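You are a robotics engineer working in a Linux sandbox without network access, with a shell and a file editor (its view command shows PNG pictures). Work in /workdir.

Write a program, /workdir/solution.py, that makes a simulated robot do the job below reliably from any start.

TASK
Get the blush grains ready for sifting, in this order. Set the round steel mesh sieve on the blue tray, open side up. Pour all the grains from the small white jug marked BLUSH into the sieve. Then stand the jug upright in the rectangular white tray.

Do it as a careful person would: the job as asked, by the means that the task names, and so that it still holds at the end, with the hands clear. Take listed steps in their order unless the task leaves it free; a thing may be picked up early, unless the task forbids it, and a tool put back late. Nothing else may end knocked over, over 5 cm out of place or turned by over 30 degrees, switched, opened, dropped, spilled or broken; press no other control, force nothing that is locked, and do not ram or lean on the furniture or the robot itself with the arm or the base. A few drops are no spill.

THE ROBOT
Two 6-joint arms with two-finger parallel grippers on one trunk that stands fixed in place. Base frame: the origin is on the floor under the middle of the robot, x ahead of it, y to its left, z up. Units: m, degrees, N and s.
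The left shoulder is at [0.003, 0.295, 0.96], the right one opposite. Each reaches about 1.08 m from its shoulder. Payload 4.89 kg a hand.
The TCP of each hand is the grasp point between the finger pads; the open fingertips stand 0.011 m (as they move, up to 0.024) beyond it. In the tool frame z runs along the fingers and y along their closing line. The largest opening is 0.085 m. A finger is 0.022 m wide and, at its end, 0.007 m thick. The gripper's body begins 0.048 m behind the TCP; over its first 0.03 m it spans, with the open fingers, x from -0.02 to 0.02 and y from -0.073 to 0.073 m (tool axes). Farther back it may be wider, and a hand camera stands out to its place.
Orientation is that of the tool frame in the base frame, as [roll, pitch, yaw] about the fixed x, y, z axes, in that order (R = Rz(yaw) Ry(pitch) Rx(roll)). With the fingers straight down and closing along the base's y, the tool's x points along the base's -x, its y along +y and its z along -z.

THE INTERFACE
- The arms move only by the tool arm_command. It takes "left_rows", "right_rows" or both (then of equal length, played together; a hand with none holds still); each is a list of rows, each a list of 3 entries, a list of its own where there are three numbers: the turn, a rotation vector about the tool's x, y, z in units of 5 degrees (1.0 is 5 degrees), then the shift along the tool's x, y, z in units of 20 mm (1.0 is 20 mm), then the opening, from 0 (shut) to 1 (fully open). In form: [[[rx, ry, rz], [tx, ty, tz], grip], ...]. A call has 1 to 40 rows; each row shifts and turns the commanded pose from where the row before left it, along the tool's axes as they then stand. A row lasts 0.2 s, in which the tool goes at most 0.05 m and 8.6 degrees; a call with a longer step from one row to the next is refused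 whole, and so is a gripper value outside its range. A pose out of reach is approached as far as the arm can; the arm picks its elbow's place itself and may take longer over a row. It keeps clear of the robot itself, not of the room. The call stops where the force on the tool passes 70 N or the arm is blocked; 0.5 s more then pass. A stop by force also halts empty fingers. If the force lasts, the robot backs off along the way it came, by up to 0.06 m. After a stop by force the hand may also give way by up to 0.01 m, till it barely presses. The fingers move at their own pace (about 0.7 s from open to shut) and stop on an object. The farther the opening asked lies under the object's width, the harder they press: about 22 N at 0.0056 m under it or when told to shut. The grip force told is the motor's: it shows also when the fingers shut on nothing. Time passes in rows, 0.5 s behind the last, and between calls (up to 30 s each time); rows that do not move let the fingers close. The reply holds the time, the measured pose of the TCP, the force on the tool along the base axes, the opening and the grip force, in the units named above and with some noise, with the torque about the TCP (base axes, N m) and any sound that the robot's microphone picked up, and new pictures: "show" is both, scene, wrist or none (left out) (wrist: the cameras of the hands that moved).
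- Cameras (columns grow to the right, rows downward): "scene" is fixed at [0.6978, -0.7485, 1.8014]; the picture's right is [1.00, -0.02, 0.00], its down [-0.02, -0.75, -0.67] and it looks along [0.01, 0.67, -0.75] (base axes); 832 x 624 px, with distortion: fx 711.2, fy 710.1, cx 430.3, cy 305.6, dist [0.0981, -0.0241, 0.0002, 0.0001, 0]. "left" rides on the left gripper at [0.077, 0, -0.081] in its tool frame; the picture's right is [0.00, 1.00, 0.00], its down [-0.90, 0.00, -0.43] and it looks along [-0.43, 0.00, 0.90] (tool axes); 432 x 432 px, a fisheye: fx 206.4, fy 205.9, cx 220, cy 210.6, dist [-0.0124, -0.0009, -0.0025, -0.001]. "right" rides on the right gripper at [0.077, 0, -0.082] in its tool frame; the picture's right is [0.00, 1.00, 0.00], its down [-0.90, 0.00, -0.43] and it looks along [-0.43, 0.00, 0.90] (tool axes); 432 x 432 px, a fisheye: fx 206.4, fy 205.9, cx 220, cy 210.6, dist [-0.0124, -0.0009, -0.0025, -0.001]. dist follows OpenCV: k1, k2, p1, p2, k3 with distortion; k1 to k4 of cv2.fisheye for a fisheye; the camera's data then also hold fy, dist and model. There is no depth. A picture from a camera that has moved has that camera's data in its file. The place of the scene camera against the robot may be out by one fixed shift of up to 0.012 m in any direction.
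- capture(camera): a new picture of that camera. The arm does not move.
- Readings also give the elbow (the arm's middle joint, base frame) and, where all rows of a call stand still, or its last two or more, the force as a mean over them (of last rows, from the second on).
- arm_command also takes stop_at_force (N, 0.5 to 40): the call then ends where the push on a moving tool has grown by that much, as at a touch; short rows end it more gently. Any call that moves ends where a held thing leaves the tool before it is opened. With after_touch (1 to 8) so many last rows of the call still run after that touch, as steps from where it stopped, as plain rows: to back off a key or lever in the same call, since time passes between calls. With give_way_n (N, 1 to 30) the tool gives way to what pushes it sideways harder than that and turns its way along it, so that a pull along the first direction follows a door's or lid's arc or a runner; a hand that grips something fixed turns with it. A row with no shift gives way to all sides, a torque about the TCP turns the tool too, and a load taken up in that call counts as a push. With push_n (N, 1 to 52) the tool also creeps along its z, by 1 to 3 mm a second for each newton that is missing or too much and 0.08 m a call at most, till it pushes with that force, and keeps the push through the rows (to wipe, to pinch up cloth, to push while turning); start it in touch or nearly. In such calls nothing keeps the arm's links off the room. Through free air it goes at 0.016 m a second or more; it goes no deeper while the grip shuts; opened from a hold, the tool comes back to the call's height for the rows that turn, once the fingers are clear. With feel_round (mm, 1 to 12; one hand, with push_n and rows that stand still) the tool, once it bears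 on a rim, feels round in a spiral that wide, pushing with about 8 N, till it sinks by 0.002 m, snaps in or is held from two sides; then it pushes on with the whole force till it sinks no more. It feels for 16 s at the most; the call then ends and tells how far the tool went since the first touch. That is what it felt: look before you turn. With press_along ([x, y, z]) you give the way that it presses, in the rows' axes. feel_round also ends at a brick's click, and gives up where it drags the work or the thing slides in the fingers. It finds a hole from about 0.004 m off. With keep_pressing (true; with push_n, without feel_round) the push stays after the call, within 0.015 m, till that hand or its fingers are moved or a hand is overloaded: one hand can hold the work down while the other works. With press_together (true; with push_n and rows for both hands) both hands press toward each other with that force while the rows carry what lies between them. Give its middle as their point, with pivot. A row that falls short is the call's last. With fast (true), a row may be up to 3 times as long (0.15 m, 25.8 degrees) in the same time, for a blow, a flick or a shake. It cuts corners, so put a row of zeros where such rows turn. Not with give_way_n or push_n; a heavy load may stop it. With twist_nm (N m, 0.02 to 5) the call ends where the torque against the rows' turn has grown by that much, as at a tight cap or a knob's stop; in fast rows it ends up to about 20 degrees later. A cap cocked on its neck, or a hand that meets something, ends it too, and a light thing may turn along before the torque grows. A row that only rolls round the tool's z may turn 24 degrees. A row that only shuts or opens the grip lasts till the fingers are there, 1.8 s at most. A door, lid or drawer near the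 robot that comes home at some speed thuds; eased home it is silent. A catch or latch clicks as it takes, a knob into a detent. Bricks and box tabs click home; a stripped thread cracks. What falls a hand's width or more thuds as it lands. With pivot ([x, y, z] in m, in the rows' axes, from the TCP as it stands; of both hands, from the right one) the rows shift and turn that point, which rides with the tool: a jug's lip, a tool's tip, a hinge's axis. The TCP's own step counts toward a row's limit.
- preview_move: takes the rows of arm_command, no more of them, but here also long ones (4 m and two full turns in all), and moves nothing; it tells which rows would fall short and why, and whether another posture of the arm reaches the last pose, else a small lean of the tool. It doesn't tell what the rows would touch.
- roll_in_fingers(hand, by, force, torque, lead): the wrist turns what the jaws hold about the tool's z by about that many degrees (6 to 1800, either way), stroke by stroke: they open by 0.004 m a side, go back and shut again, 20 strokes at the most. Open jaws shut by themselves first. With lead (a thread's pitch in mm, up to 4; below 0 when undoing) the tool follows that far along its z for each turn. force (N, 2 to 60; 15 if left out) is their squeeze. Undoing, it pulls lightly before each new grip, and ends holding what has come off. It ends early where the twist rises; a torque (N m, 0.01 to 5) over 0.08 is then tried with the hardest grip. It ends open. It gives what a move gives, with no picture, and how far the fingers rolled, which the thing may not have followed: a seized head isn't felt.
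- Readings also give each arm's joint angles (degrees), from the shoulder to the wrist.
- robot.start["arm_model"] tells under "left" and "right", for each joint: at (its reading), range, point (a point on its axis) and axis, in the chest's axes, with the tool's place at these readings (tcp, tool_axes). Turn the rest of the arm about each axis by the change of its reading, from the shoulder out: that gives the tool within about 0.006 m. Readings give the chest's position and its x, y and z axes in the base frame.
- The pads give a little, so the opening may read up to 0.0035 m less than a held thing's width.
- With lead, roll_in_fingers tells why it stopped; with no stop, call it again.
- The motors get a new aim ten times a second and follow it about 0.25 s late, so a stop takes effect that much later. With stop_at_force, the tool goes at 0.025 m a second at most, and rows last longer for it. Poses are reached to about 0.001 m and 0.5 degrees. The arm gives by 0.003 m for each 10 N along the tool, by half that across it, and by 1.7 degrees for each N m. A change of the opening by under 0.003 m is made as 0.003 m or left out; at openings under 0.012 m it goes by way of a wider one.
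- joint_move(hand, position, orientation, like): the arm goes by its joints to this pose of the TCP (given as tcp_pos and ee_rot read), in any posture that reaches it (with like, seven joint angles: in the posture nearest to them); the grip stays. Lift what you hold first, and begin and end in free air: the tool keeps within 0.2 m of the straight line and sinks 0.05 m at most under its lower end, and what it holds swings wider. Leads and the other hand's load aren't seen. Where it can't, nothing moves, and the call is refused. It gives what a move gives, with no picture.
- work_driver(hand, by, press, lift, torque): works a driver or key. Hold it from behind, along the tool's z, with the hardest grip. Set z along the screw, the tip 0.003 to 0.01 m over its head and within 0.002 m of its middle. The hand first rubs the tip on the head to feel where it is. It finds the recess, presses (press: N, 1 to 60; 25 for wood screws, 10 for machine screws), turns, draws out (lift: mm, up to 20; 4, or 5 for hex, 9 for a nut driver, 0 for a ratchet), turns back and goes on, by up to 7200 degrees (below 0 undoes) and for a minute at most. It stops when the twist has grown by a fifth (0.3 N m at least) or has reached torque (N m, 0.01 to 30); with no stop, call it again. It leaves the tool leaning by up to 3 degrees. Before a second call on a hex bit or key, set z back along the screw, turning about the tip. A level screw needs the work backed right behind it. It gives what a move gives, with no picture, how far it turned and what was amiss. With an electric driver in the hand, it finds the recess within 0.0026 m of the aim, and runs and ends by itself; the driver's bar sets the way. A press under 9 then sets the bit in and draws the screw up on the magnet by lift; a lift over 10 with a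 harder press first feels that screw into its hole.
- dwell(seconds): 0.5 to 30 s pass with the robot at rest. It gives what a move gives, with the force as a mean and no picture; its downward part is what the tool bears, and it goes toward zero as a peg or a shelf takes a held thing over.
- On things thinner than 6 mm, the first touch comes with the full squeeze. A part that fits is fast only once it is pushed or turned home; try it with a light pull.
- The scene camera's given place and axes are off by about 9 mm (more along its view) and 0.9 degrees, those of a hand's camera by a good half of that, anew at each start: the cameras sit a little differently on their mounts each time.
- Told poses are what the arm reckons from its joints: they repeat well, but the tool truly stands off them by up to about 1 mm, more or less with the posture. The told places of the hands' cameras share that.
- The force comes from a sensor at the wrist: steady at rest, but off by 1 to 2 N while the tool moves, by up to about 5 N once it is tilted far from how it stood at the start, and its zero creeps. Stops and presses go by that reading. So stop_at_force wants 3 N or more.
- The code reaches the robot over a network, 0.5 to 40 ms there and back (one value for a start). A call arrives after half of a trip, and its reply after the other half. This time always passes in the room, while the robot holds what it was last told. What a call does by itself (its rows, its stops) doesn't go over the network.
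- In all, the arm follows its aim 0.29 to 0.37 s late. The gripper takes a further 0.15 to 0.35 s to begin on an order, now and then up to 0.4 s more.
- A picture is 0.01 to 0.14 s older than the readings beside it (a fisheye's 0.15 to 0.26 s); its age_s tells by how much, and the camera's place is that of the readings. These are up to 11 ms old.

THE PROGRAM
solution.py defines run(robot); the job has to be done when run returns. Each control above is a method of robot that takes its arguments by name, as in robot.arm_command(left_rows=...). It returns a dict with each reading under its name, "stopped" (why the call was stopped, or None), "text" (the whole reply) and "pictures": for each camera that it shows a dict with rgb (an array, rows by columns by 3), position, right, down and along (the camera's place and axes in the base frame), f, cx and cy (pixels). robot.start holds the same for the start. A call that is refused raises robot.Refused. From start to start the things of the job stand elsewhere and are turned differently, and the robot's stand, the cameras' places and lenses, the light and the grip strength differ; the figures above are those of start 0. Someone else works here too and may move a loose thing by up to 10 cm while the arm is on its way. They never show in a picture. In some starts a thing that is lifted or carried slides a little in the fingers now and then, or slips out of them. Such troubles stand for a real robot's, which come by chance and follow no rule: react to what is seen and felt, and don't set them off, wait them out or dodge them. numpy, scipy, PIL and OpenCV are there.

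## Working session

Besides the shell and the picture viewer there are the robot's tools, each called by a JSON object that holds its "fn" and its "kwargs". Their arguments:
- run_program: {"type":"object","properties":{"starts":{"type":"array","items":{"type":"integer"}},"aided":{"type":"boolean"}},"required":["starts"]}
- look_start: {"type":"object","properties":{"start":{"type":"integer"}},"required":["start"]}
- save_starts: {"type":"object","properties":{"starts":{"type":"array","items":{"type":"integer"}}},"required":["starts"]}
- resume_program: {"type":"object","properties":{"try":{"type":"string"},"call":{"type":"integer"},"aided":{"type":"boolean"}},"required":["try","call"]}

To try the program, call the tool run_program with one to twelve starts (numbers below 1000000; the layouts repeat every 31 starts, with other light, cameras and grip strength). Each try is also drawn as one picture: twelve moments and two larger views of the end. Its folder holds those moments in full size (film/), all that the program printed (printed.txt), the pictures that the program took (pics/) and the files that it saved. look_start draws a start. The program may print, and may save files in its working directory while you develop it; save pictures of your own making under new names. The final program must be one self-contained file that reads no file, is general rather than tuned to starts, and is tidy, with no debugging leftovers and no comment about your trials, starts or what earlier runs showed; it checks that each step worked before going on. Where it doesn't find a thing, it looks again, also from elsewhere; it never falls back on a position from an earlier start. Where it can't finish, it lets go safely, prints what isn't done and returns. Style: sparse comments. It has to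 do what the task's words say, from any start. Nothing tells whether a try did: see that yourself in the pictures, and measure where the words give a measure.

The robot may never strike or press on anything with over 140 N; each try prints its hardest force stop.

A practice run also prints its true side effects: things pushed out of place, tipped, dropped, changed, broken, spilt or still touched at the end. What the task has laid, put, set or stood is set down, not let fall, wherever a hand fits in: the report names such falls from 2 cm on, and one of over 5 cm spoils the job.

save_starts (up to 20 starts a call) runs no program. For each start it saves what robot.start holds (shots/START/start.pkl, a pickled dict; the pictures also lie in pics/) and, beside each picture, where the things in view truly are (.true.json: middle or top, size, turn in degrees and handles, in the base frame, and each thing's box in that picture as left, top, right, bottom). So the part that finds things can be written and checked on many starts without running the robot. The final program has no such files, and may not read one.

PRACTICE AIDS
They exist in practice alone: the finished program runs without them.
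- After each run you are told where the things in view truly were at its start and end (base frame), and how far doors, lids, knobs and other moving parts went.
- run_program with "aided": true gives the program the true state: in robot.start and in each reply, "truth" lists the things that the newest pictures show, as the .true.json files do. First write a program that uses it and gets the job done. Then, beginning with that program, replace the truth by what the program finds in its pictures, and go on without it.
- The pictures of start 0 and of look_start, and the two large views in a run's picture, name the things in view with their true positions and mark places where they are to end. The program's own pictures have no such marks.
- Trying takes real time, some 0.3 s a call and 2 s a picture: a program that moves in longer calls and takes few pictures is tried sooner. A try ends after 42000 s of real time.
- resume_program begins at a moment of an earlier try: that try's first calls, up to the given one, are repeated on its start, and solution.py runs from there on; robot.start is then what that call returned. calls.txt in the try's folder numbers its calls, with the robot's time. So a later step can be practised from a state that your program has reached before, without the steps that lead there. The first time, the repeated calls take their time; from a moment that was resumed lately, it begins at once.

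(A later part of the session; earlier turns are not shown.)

View /workdir/tmp/m0.png

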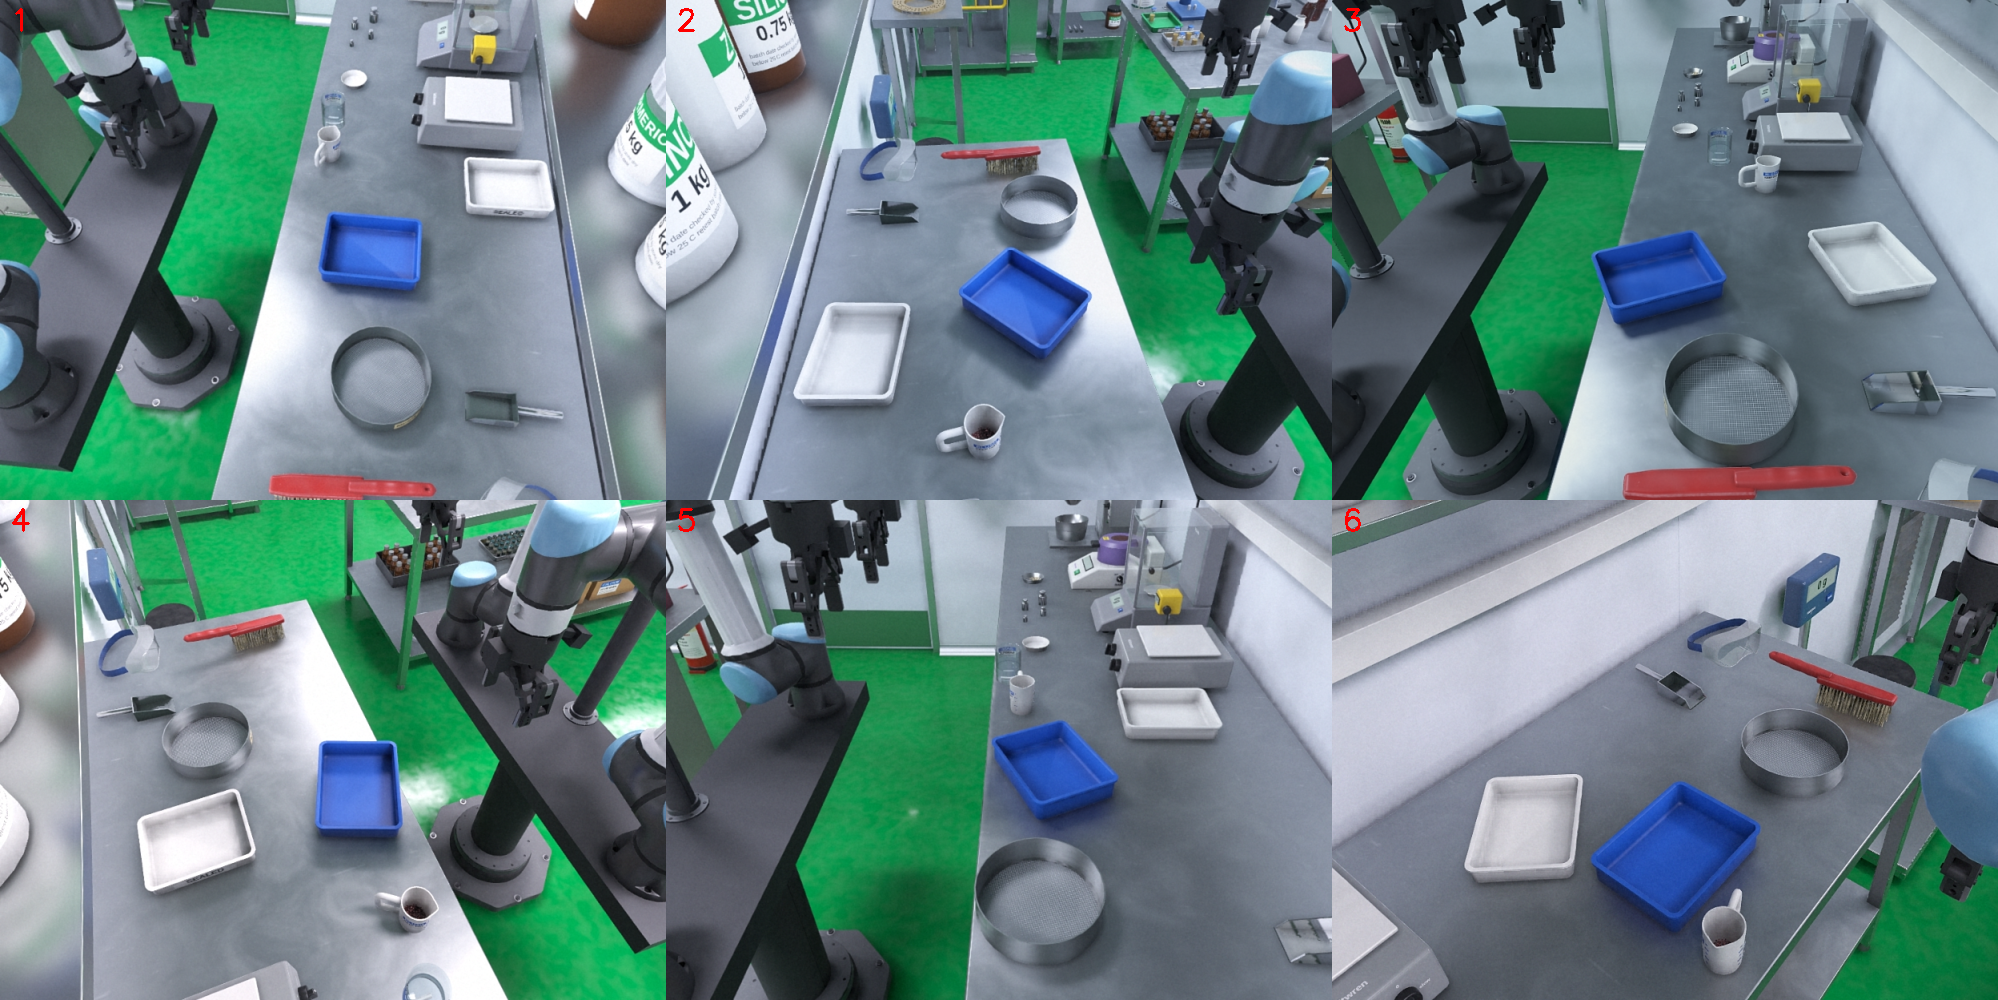

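View /workdir/tmp/m2.png

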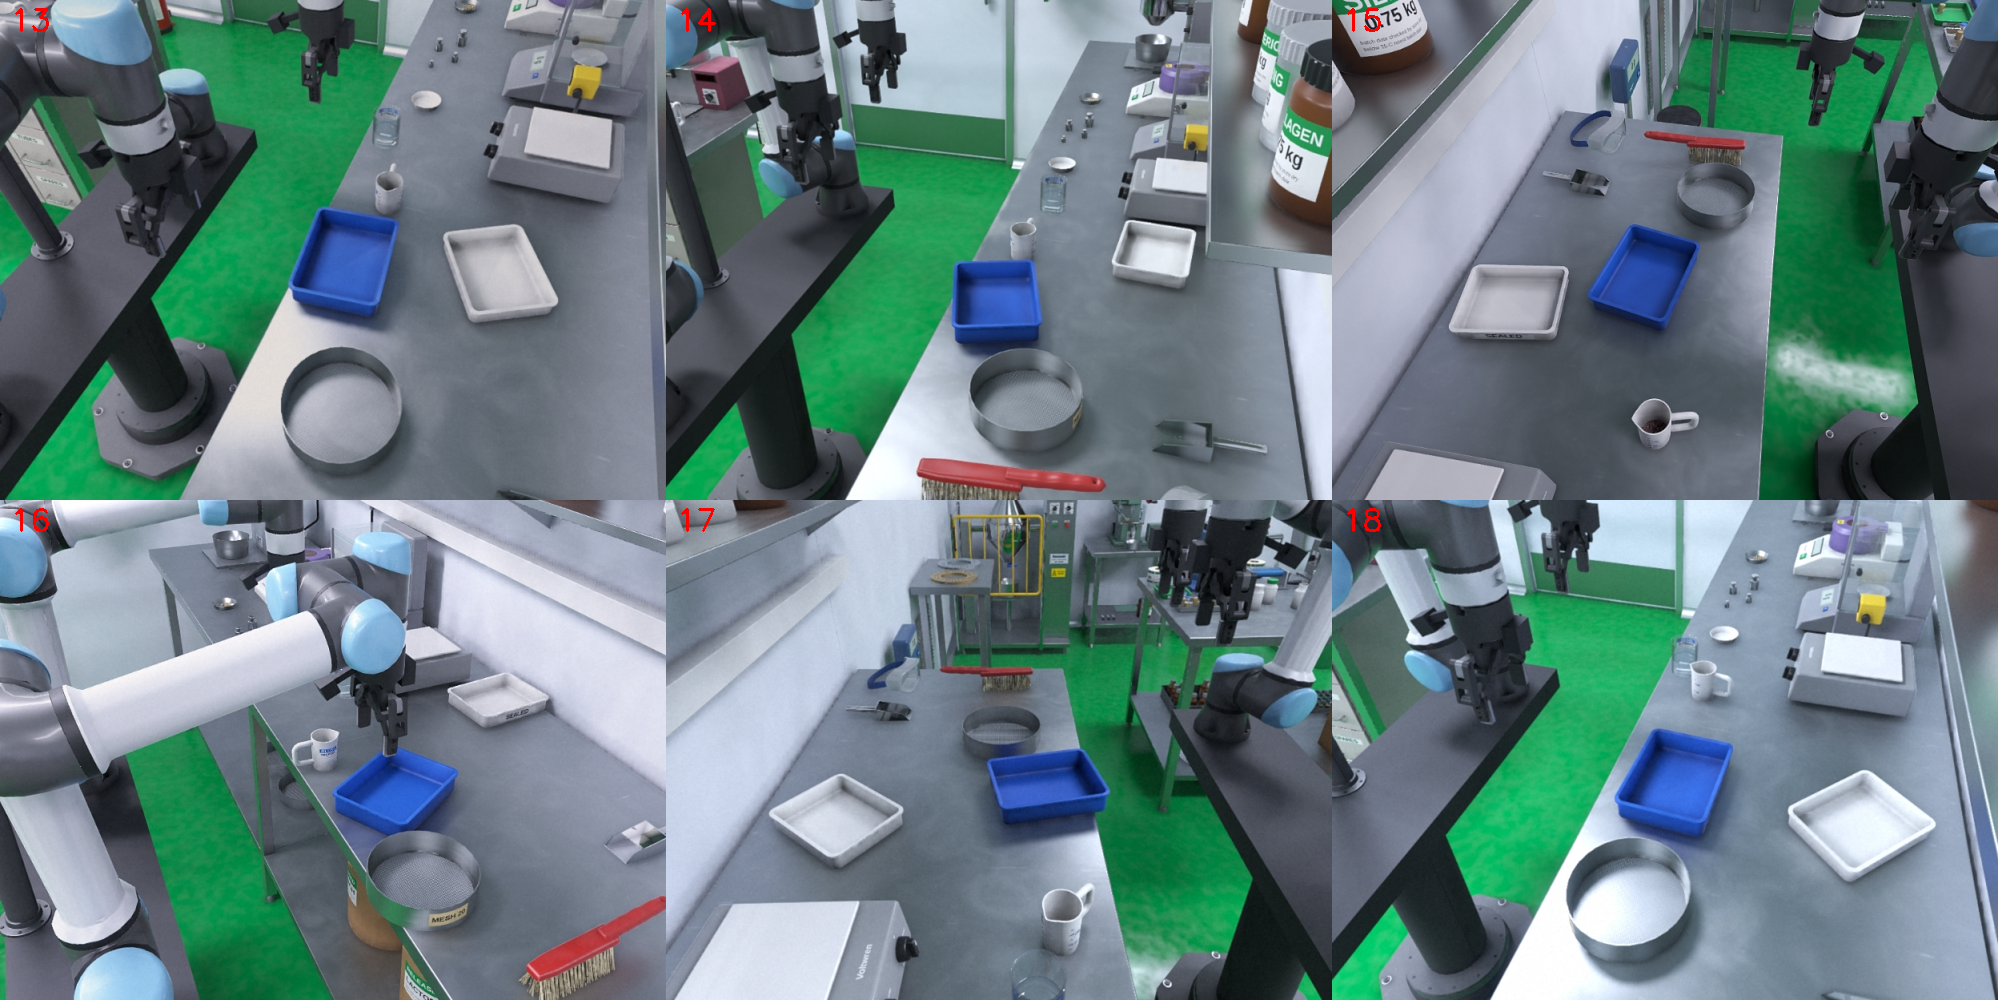

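```bash
cd /workdir && python3 -c "
import pickle, json, numpy as np, cv2
ims=[]
for s in [0,2,3,4,6,15,16,17,18,23,27,34,36,38,10]:
    d=pickle.load(open(f'shots/{s}/start.pkl','rb'))
    t=json.load(open(f'shots/{s}/pics/000_scene.true.json'))
    b=[x for x in t['things'] if x['name']=='blush jug'][0]['box']
    c=((b[0]+b[2])/2,(b[1]+b[3])/2)
    im=cv2.getRectSubPix(d['pictures']['scene']['rgb'][:,:,::-1].copy(),(110,110),c)
    im=cv2.resize(im,(330,330),interpolation=cv2.INTER_CUBIC)
    cv2.putText(im,str(s),(10,30),0,1,(0,0,255),2)
    ims.append(im)
cv2.imwrite('tmp/a.png',np.vstack([np.hstack(ims[i*5:i*5+5]) for i in range(3)]))
"
```

```text
(no output)
```

View /workdir/tmp/a.png

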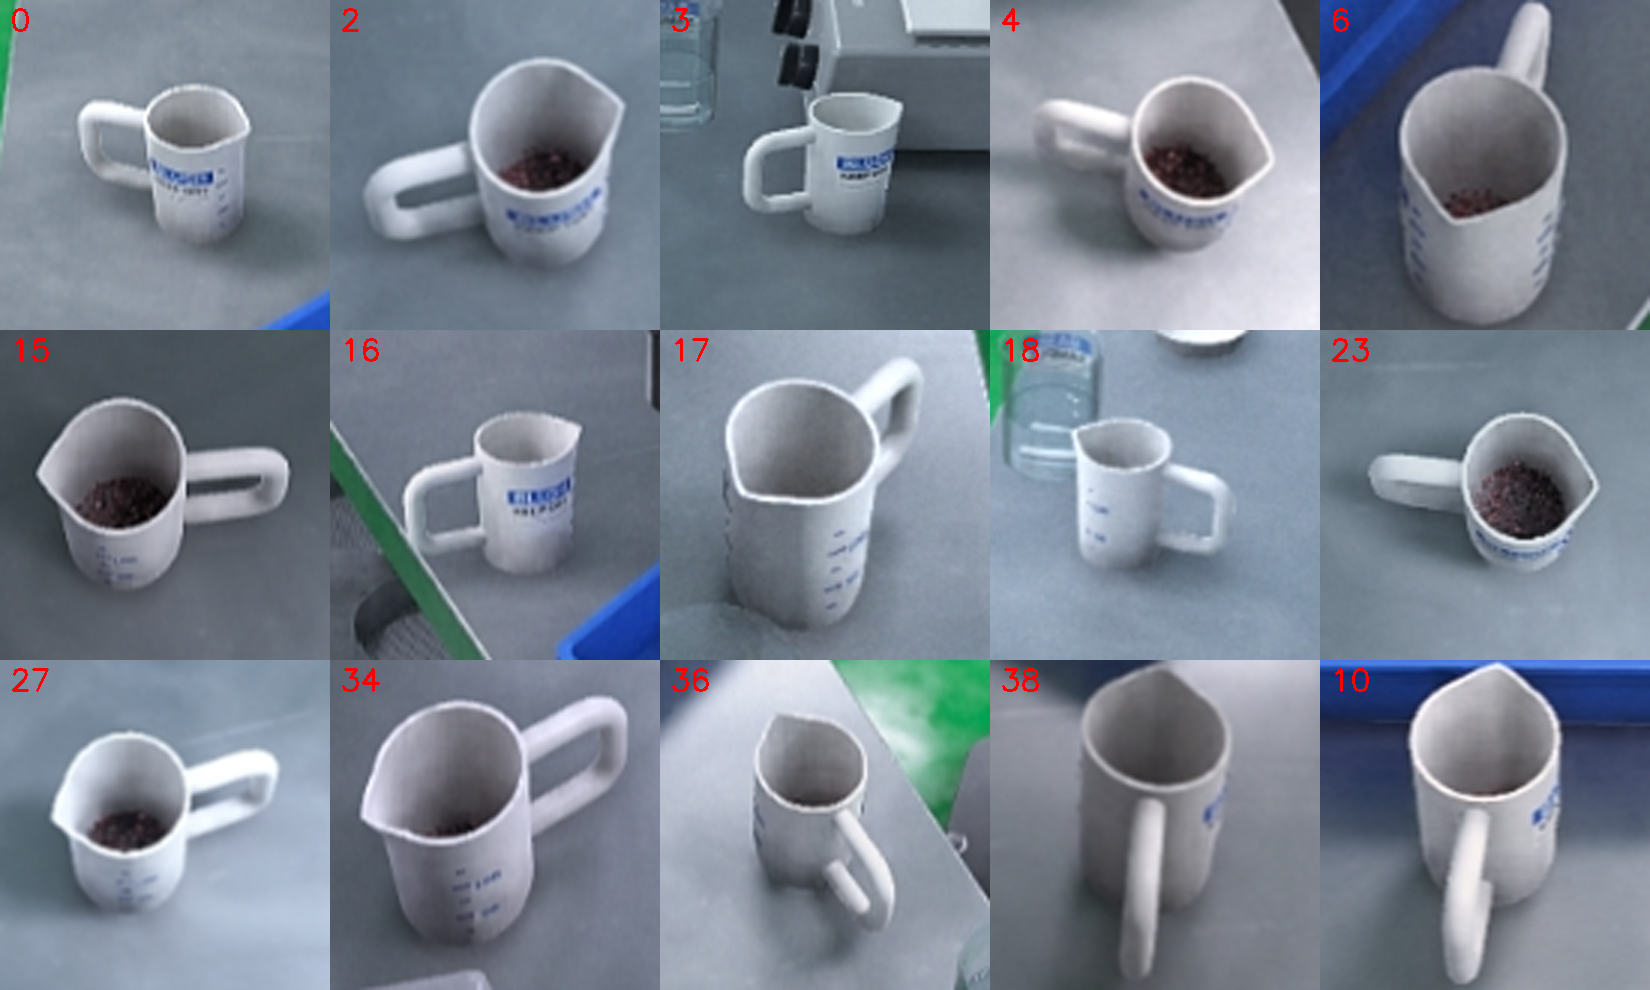

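```bash
mkdir -p /workdir/dev && cd /workdir && cat > dev/core0.py <<'EOF'
import numpy as np
import cv2
from scipy import ndimage, optimize
from scipy.spatial.transform import Rotation

UP = np.array([0.0, 0.0, 1.0])


def rot(axis, degrees):
    axis = np.asarray(axis, float)
    return Rotation.from_rotvec(axis / np.linalg.norm(axis) * np.radians(degrees)).as_matrix()


def frame(R, p):
    T = np.eye(4)
    T[:3, :3], T[:3, 3] = R, p
    return T


def moved(T, shift):
    return frame(T[:3, :3], T[:3, 3] + shift)


def heading(degrees):
    return np.array([np.cos(np.radians(degrees)), np.sin(np.radians(degrees)), 0.0])


def wrap(degrees):
    return (degrees + 180.0) % 360.0 - 180.0


def tool_axes(azimuth, tilt=0.0, flipped=False):
    """Fingers down, leaning `tilt` toward `azimuth`; the camera trails unless flipped."""
    R = rot(UP, azimuth) @ rot([0, 1, 0], -tilt) @ np.diag([-1.0, 1.0, -1.0])
    return R @ np.diag([-1.0, -1.0, 1.0]) if flipped else R


def between(A, B, step=0.03, turn=6.0):
    spin = Rotation.from_matrix(A[:3, :3].T @ B[:3, :3]).as_rotvec()
    shift = B[:3, 3] - A[:3, 3]
    n = max(1, int(np.ceil(max(np.linalg.norm(shift) / step, np.degrees(np.linalg.norm(spin)) / turn))))
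    return [frame(A[:3, :3] @ Rotation.from_rotvec(spin * k / n).as_matrix(), A[:3, 3] + shift * k / n)
            for k in range(1, n + 1)]


def project(pic, points):
    d = np.asarray(points, float) - pic["position"]
    x, y, z = d @ pic["right"], d @ pic["down"], d @ pic["along"]
    k = pic["dist"]
    if pic["model"] == "fisheye":
        r = np.hypot(x, y) + 1e-12
        a = np.arctan2(r, z)
        a2 = np.minimum(a * a, 2.0)
        s = a * (1 + a2 * (k[0] + a2 * (k[1] + a2 * (k[2] + a2 * k[3])))) / r
        u, v = x * s, y * s
    else:
        z = np.maximum(z, 1e-3)
        x, y = x / z, y / z
        r2 = np.minimum(x * x + y * y, 1.5)
        s = 1 + r2 * (k[0] + r2 * (k[1] + r2 * k[4]))
        u = x * s + 2 * k[2] * x * y + k[3] * (r2 + 2 * x * x)
        v = y * s + 2 * k[3] * x * y + k[2] * (r2 + 2 * y * y)
    return np.stack([pic["f"] * u + pic["cx"], pic["fy"] * v + pic["cy"]], -1)


def tcp(reading, side):
    return frame(Rotation.from_euler("xyz", reading[side + "_ee_rot"], degrees=True).as_matrix(), reading[side + "_tcp_pos"])


def rows_for(start, path, grip):
    rows = []
    for T in path:
        D = np.linalg.inv(start) @ T
        rows.append([(Rotation.from_matrix(D[:3, :3]).as_rotvec(degrees=True) / 5).tolist(), (D[:3, 3] / 0.02).tolist(), grip])
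        start = T
    return rows
EOF
cat > dev/explore1.py <<'EOF'

import pickle
def run(robot):
    st = {"r": robot.start}
    log = []
    things = {t["name"]: t for t in robot.start["truth"]} if isinstance(robot.start["truth"], list) else robot.start["truth"]
    print(robot.start["truth"])
    def go(side, T, grip=1.0, show=True):
        A = tcp(st["r"], side)
        rows = rows_for(A, between(A, T, 0.04, 7), grip)
        for i in range(0, len(rows), 40):
            r = robot.arm_command(**{side + "_rows": rows[i:i + 40]})
        st["r"] = r
        B = tcp(r, side)
        print(side, "err mm", np.round((B - T)[:3, 3] * 1000, 1), "deg", round(np.degrees(Rotation.from_matrix(B[:3, :3].T @ T[:3, :3]).magnitude()), 2), r["stopped"], r[side + "_joint angles"], r["t"])
        if show:
            c = robot.capture(camera=side)
            log.append((side, r, c))
        return r
    s = np.array(things["test sieve"]["centre"]); j = np.array(things["blush jug"]["centre"]); b = np.array(things["catch tray"]["centre"]); w = np.array(things["tray"]["centre"])
    r = go("right", frame(tool_axes(0), [s[0] - 0.05, s[1], 1.15]))
    print(r["text"]); print(log[-1][2].keys(), log[-1][2]["text"])
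    go("right", frame(tool_axes(0, -20), [s[0], s[1], 1.10]))
    go("right", frame(tool_axes(0), [s[0] - 0.1, s[1], 1.0]))
    go("right", frame(tool_axes(0), [b[0] - 0.05, b[1], 1.15]))
    go("right", frame(tool_axes(0), [0.5, -0.35, 1.2]), show=False)
    go("left", frame(tool_axes(0), [j[0], j[1], 1.15]))
    go("left", frame(tool_axes(0), [j[0], j[1], 1.03]))
    go("left", frame(tool_axes(90), [j[0], j[1], 1.03]))
    go("left", frame(tool_axes(0), [j[0], j[1], 1.03]), show=False)
    go("left", frame(tool_axes(-90), [j[0], j[1], 1.03]))
    go("left", frame(tool_axes(-90), [j[0], j[1], 1.03]), grip=0.0)
    go("left", frame(tool_axes(-10, 20), [w[0] - 0.2, w[1], 1.12]))
    go("left", frame(tool_axes(-10, 60), [w[0] - 0.3, w[1], 1.12]))
    log.append(("scene", st["r"], robot.capture(camera="scene")))
    pickle.dump([(a, dict(b), dict(c)) for a, b, c in log], open("log.pkl", "wb"))
EOF
cat dev/core0.py dev/explore1.py > solution.py
```

```text
(no output)
```

{"fn": "run_program", "kwargs": {"starts": [0], "aided": true}}

```text
start 0: the program ran to its end; ended at 32 s after 25 calls; force stops 0; side effects: none; picture: runs/003_start0/film.png
truly, at the start (base frame, m): test sieve middle [0.753, -0.254, 0.905], turned 154.0 degrees; catch tray middle [0.795, 0.034, 0.905], turned 128.0 degrees; blush jug middle [0.613, 0.241, 0.92], turned -20.0 degrees; tray middle [1.069, 0.236, 0.9], turned 67.0 degrees
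truly, at the end (base frame, m): test sieve middle [0.753, -0.254, 0.905], turned 154.0 degrees; catch tray middle [0.795, 0.034, 0.905], turned 128.0 degrees; blush jug middle [0.613, 0.241, 0.92], turned -20.0 degrees; tray middle [1.069, 0.236, 0.9], turned 67.0 degrees; stirrer plate stir dial middle [0.824, 0.505, 0.93], turned to 0.0 degrees (shut 0.0, open 180.0); beaker middle [0.772, 0.52, 0.925], turned -172.0 degrees; bench brush middle [0.749, -0.45, 0.919], turned -175.0 degrees; stirrer plate heat dial middle [0.824, 0.595, 0.93], turned to 270.0 degrees (shut 270.0, open 0.0); stirrer plate middle [0.965, 0.55, 0.93], turned -90.0 degrees
truly, parts that move: stirrer plate stir dial turns from 0 (shut) to 180 (open) degrees: 0 at the start, 0 to 0 on the way, 0 at the end; stirrer plate heat dial turns from 270 (shut) to 0 (open) degrees: 270 at the start, 270 to 270 on the way, 270 at the end
': [0.2, 0.2, 0.05], 'yaw': 154.0, 'tilt': 0, 'foot_top_z': [0.88, 0.93]}, {'name': 'catch tray', 'centre': [0.795, 0.034, 0.905], 'size': [0.22, 0.17, 0.05], 'yaw': 128.0, 'tilt': 0, 'foot_top_z': [0.88, 0.93]}, {'name': 'blush jug', 'centre': [0.613, 0.241, 0.92], 'size': [0.115, 0.06, 0.08], 'yaw': -20.0, 'tilt': 0, 'foot_top_z': [0.88, 0.96], 'handles': [[0.566, 0.258, 0.924]]}, {'name': 'tray', 'centre': [1.069, 0.236, 0.9], 'size': [0.2, 0.16, 0.04], 'yaw': 67.0, 'tilt': 0, 'foot_top_z': [0.88, 0.92]}]
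right err mm [ 0.2 -0.8  0.3] deg 0.1 None [2.7, 22.2, 0.0, 62.0, 84.2, 89.9, 2.8] 2.3
t: 2.3
left_tcp_pos: [0.3645, 0.1329, 1.2683]
left_ee_rot: [-179.9, 0.0, -179.9]
left_force: [-0.1, -0.1, 0.0]
left_ft_torque: [0.02, -0.01, 0.01]
left_opening: 0.0851
left_gripper_force: 0.0
left_joint angles: [24.6, -9.9, 0.0, 80.3, 70.5, 90.0, 24.7]
left_elbow: [-0.0091, 0.444, 1.379]
right_tcp_pos: [0.7032, -0.2548, 1.1503]
right_ee_rot: [-180.0, -0.1, -180.0]
right_force: [-0.9, -0.8, 0.9]
right_ft_torque: [0.11, -0.12, -0.01]
right_opening: 0.0851
right_gripper_force: 0.2
right_joint angles: [2.7, 22.2, 0.0, 62.0, 84.2, 89.9, 2.8]
right_elbow: [0.22, -0.4049, 1.3529]
right joints allow a turn about the tool's z of: [170.0, -170.0]
chest position: [0.0, 0.0001, 0.96]
chest axes: [[1.0, 0.0, 0.0001], [0.0, 1.0, -0.0001], [-0.0001, 0.0001, 1.0]]
dict_keys(['stopped', 'text', 'taken', 'truth', 'pictures']) taken
right err mm [-0.2  1.4  0.2] deg 0.14 None [2.5, 47.4, 0.0, 25.8, 53.2, 89.2, 2.3] 3.6
right err mm [ 0.6 -0.8  0. ] deg 0.22 None [3.0, 17.7, 0.0, 90.5, 108.1, 89.8, 2.9] 6.0
right err mm [ -5.1 -12.6  -8.4] deg 0.2 None [23.5, 57.8, 0.0, 2.1, 60.1, 90.1, 23.5] 8.9
right err mm [-0.7 -0.4  0.1] deg 0.1 None [-8.6, -8.6, 0.0, 89.5, 80.9, 89.9, -8.6] 12.1
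left err mm [-0.2  0.3 -0.2] deg 0.17 None [4.5, 10.0, 0.0, 78.1, 88.0, 89.9, 4.6] 14.4
left err mm [ 0.4  0.2 -0.1] deg 0.14 None [4.5, 11.9, 0.0, 93.4, 105.3, 89.9, 4.7] 15.7
left err mm [ 0.4  0.5 -0.4] deg 0.33 None [4.7, 12.0, 0.0, 93.3, 105.2, 90.3, 94.6] 19.0
left err mm [0.4 0.4 0.1] deg 0.41 None [4.6, 11.7, 0.0, 93.7, 105.8, 90.0, 4.5] 22.3
left err mm [ 0.2  0.3 -0.2] deg 0.14 None [4.5, 11.9, 0.0, 93.4, 105.3, 89.9, -85.5] 25.6
left err mm [ 0.2 -0.3 -0.2] deg 0.17 None [4.7, 12.0, 0.0, 93.3, 105.2, 90.1, -85.3] 27.1
left err mm [-0.1  0.1  0.7] deg 0.1 None [2.8, 35.8, 0.0, 52.7, 108.4, 87.5, -6.9] 30.2
left err mm [-0.7  0.1  0.4] deg 0.26 None [1.6, 17.2, 0.0, 105.6, 182.7, 82.8, -4.3] 32.1
```

```bash
cd /workdir && ls runs/003_start0 runs/003_start0/pics | head -70 && python3 -c "
import pickle, numpy as np, cv2
L=pickle.load(open('runs/003_start0/log.pkl','rb'))
ims=[cv2.resize(c['pictures'][a]['rgb'][:,:,::-1],(500,500),interpolation=cv2.INTER_CUBIC) for a,b,c in L if a!='scene']
while len(ims)%4: ims.append(ims[0]*0)
cv2.imwrite('tmp/a.png',np.vstack([np.hstack(ims[i:i+4]) for i in range(0,len(ims),4)]))
print(L[0][1].keys(), L[0][1]['pictures'].keys())
"
```

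```text
runs/003_start0:
calls.txt
film
film.png
log.pkl
pics
printed.txt
solution.py

runs/003_start0/pics:
000_left.json
000_left.png
000_right.json
000_right.png
000_scene.json
000_scene.png
002_right.json
002_right.png
004_right.json
004_right.png
007_right.json
007_right.png
009_right.json
009_right.png
013_left.json
013_left.png
015_left.json
015_left.png
018_left.json
018_left.png
022_left.json
022_left.png
024_left.json
024_left.png
026_left.json
026_left.png
029_left.json
029_left.png
030_scene.json
030_scene.png
dict_keys(['stopped', 'text', 't', 'left_tcp_pos', 'left_ee_rot', 'left_force', 'left_ft_torque', 'left_opening', 'left_gripper_force', 'left_joint angles', 'left_elbow', 'right_tcp_pos', 'right_ee_rot', 'right_force', 'right_ft_torque', 'right_opening', 'right_gripper_force', 'right_joint angles', 'right_elbow', "right joints allow a turn about the tool's z of", 'chest position', 'chest axes', 'truth', 'pictures']) dict_keys([])
```

View /workdir/tmp/a.png

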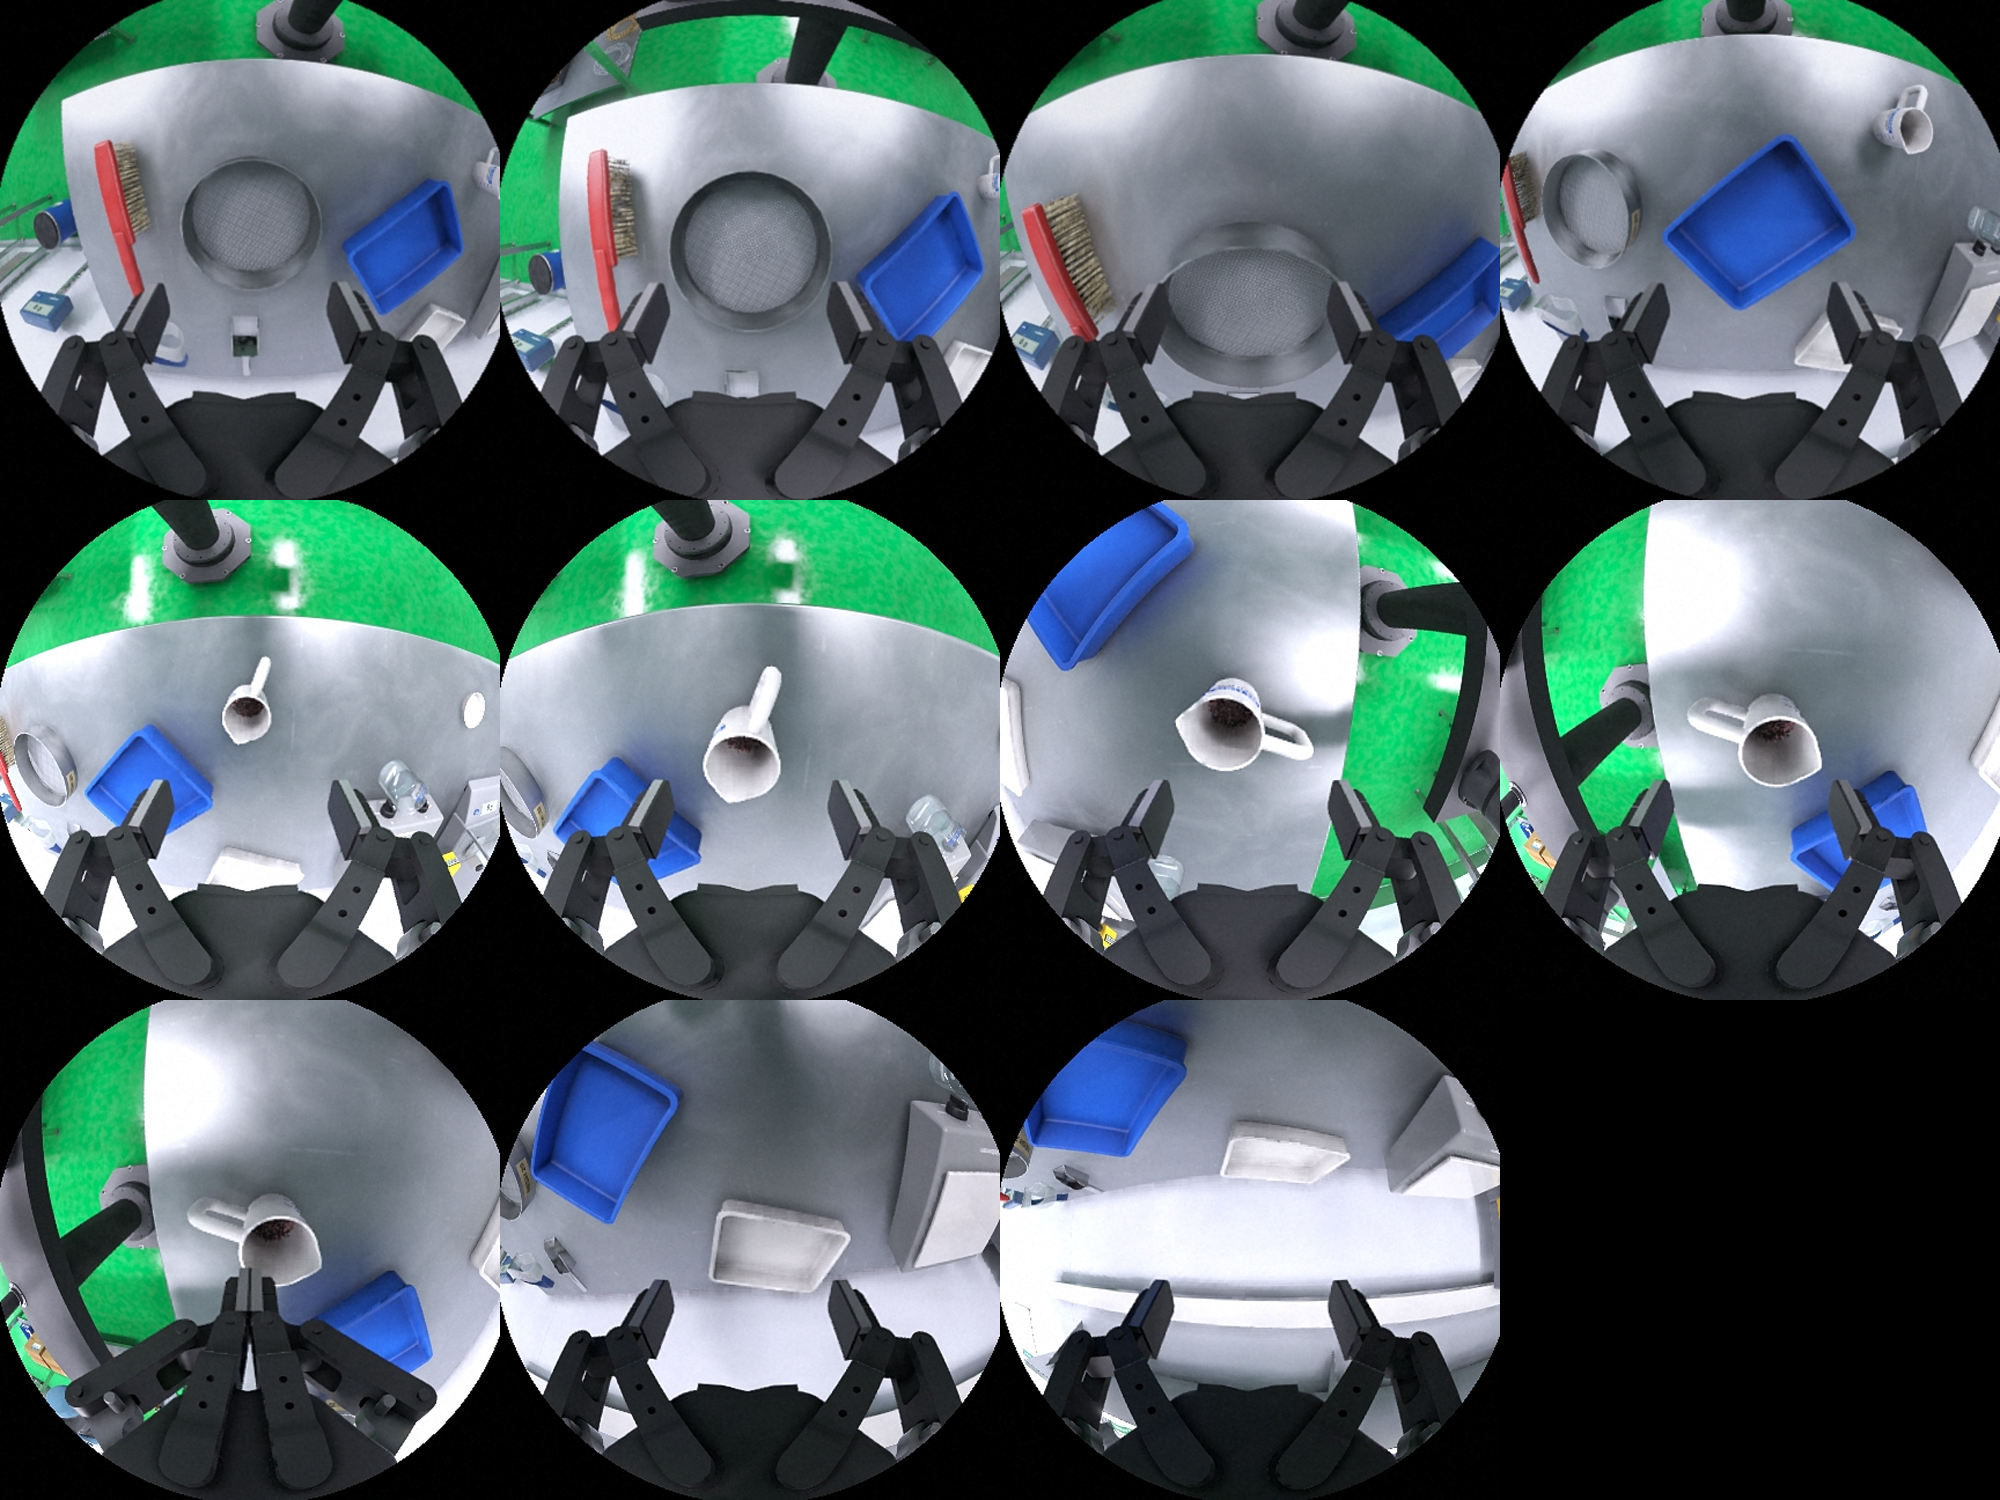

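View /workdir/runs/003_start0/film.png

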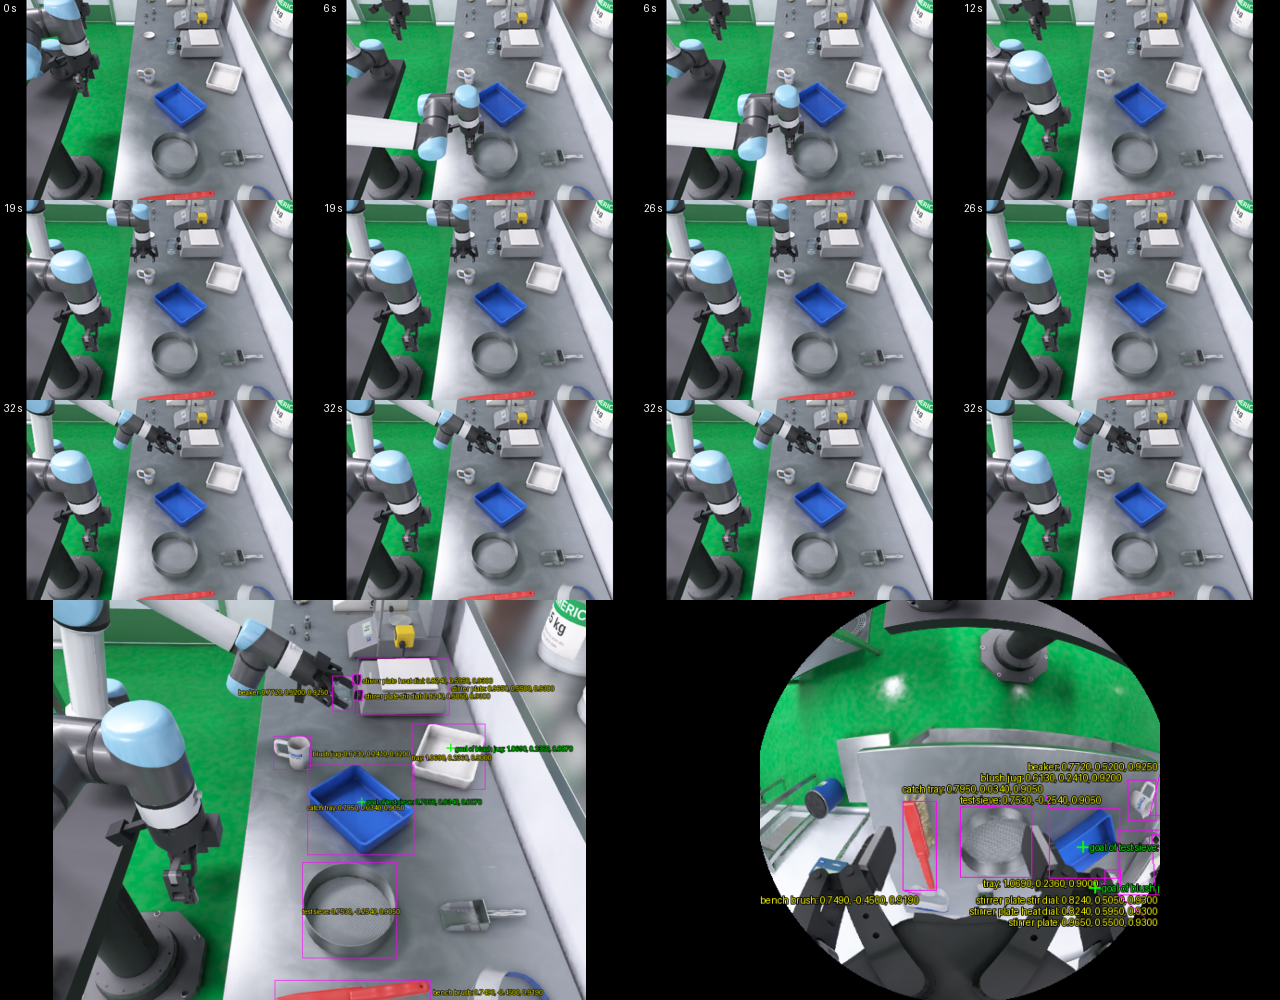

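```bash
cd /workdir && cat > dev/util.py <<'EOF'
import sys, pickle, json
sys.path.insert(0,'/workdir/dev')
from core0 import *
def virtual(pic, target, half=0.08, n=500, up=None):
    target=np.asarray(target,float)
    a=target-pic['position']; d=np.linalg.norm(a); a/=d
    r=np.cross(pic['down'],a); r/=np.linalg.norm(r); dn=np.cross(a,r)
    f=n/2/(half/d)
    u,v=np.meshgrid(np.arange(n)-n/2,np.arange(n)-n/2)
    P=pic['position']+a+u[...,None]/f*r+v[...,None]/f*dn
    uv=project(pic,P).astype(np.float32)
    im=cv2.remap(np.ascontiguousarray(pic['rgb'][:,:,::-1]),uv[...,0],uv[...,1],cv2.INTER_CUBIC)
    cam=dict(position=pic['position'],right=r,down=dn,along=a,f=f,fy=f,cx=n/2,cy=n/2,dist=np.zeros(5),model='radial')
    return im,cam
def draw(im,cam,P,col=(0,0,255),r=1):
    for p in project(cam,P).reshape(-1,2):
        if abs(p).max()<5000: cv2.circle(im,(int(round(p[0]*4)),int(round(p[1]*4))),r*3,col,-1,cv2.LINE_AA,2)
def sheet(ims,cols,name='/workdir/tmp/a.png'):
    ims=list(ims)
    while len(ims)%cols: ims.append(ims[0]*0)
    cv2.imwrite(name,np.vstack([np.hstack(ims[i:i+cols]) for i in range(0,len(ims),cols)]))
def load(s):
    d=pickle.load(open(f'/workdir/shots/{s}/start.pkl','rb'))
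    t={}
    for c in ('scene','left','right'):
        t.update({x['name']:x for x in json.load(open(f'/workdir/shots/{s}/pics/000_{c}.true.json'))['things']})
    return d,t
def rays(pic,uv):
    uv=np.asarray(uv,float).reshape(-1,1,2)
    K=np.array([[pic['f'],0,pic['cx']],[0,pic['fy'],pic['cy']],[0,0,1]])
    if pic['model']=='fisheye': xy=cv2.fisheye.undistortPoints(uv,K,np.asarray(pic['dist'],float))
    else: xy=cv2.undistortPoints(uv,K,np.asarray(pic['dist'],float))
    xy=xy.reshape(-1,2)
    d=xy[:,:1]*pic['right']+xy[:,1:]*pic['down']+pic['along']
    return d/np.linalg.norm(d,axis=1,keepdims=True)
EOF
python3 -c "
import sys; sys.path.insert(0,'dev')
from util import *
L=pickle.load(open('runs/003_start0/log.pkl','rb'))
def jug(c,yaw):
    a=np.linspace(0,2*np.pi,40)
    top=np.c_[0.03*np.cos(a),0.03*np.sin(a),0*a+0.08]
    bot=np.c_[0.028*np.cos(a),0.028*np.sin(a),0*a]
    sp=np.array([[0.038,0,0.08]])
    h=np.array([[-x,0,z] for x in np.arange(0.03,0.08,0.01) for z in (0.02,0.07)]+[[-0.07,0,z] for z in np.arange(0.02,0.07,0.01)])
    P=np.vstack([top,bot,sp,h])+[0.0195,0,0]
    return P@rot(UP,yaw).T+[c[0],c[1],0.88]
ims=[]
for i in (4,5,6,7):
    pic=L[i][2]['pictures'][L[i][0]]
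    im,cam=virtual(pic,[0.613,0.241,0.92]); draw(im,cam,jug([0.613,0.241],-20)); ims.append(im)
for s in (16,3,17,34):
    d,t=load(s); j=t['blush jug']
    im,cam=virtual(d['pictures']['scene'],j['centre']); draw(im,cam,jug(j['centre'],j['yaw'])); ims.append(im)
sheet(ims,4)
"
```

```text
(no output)
```

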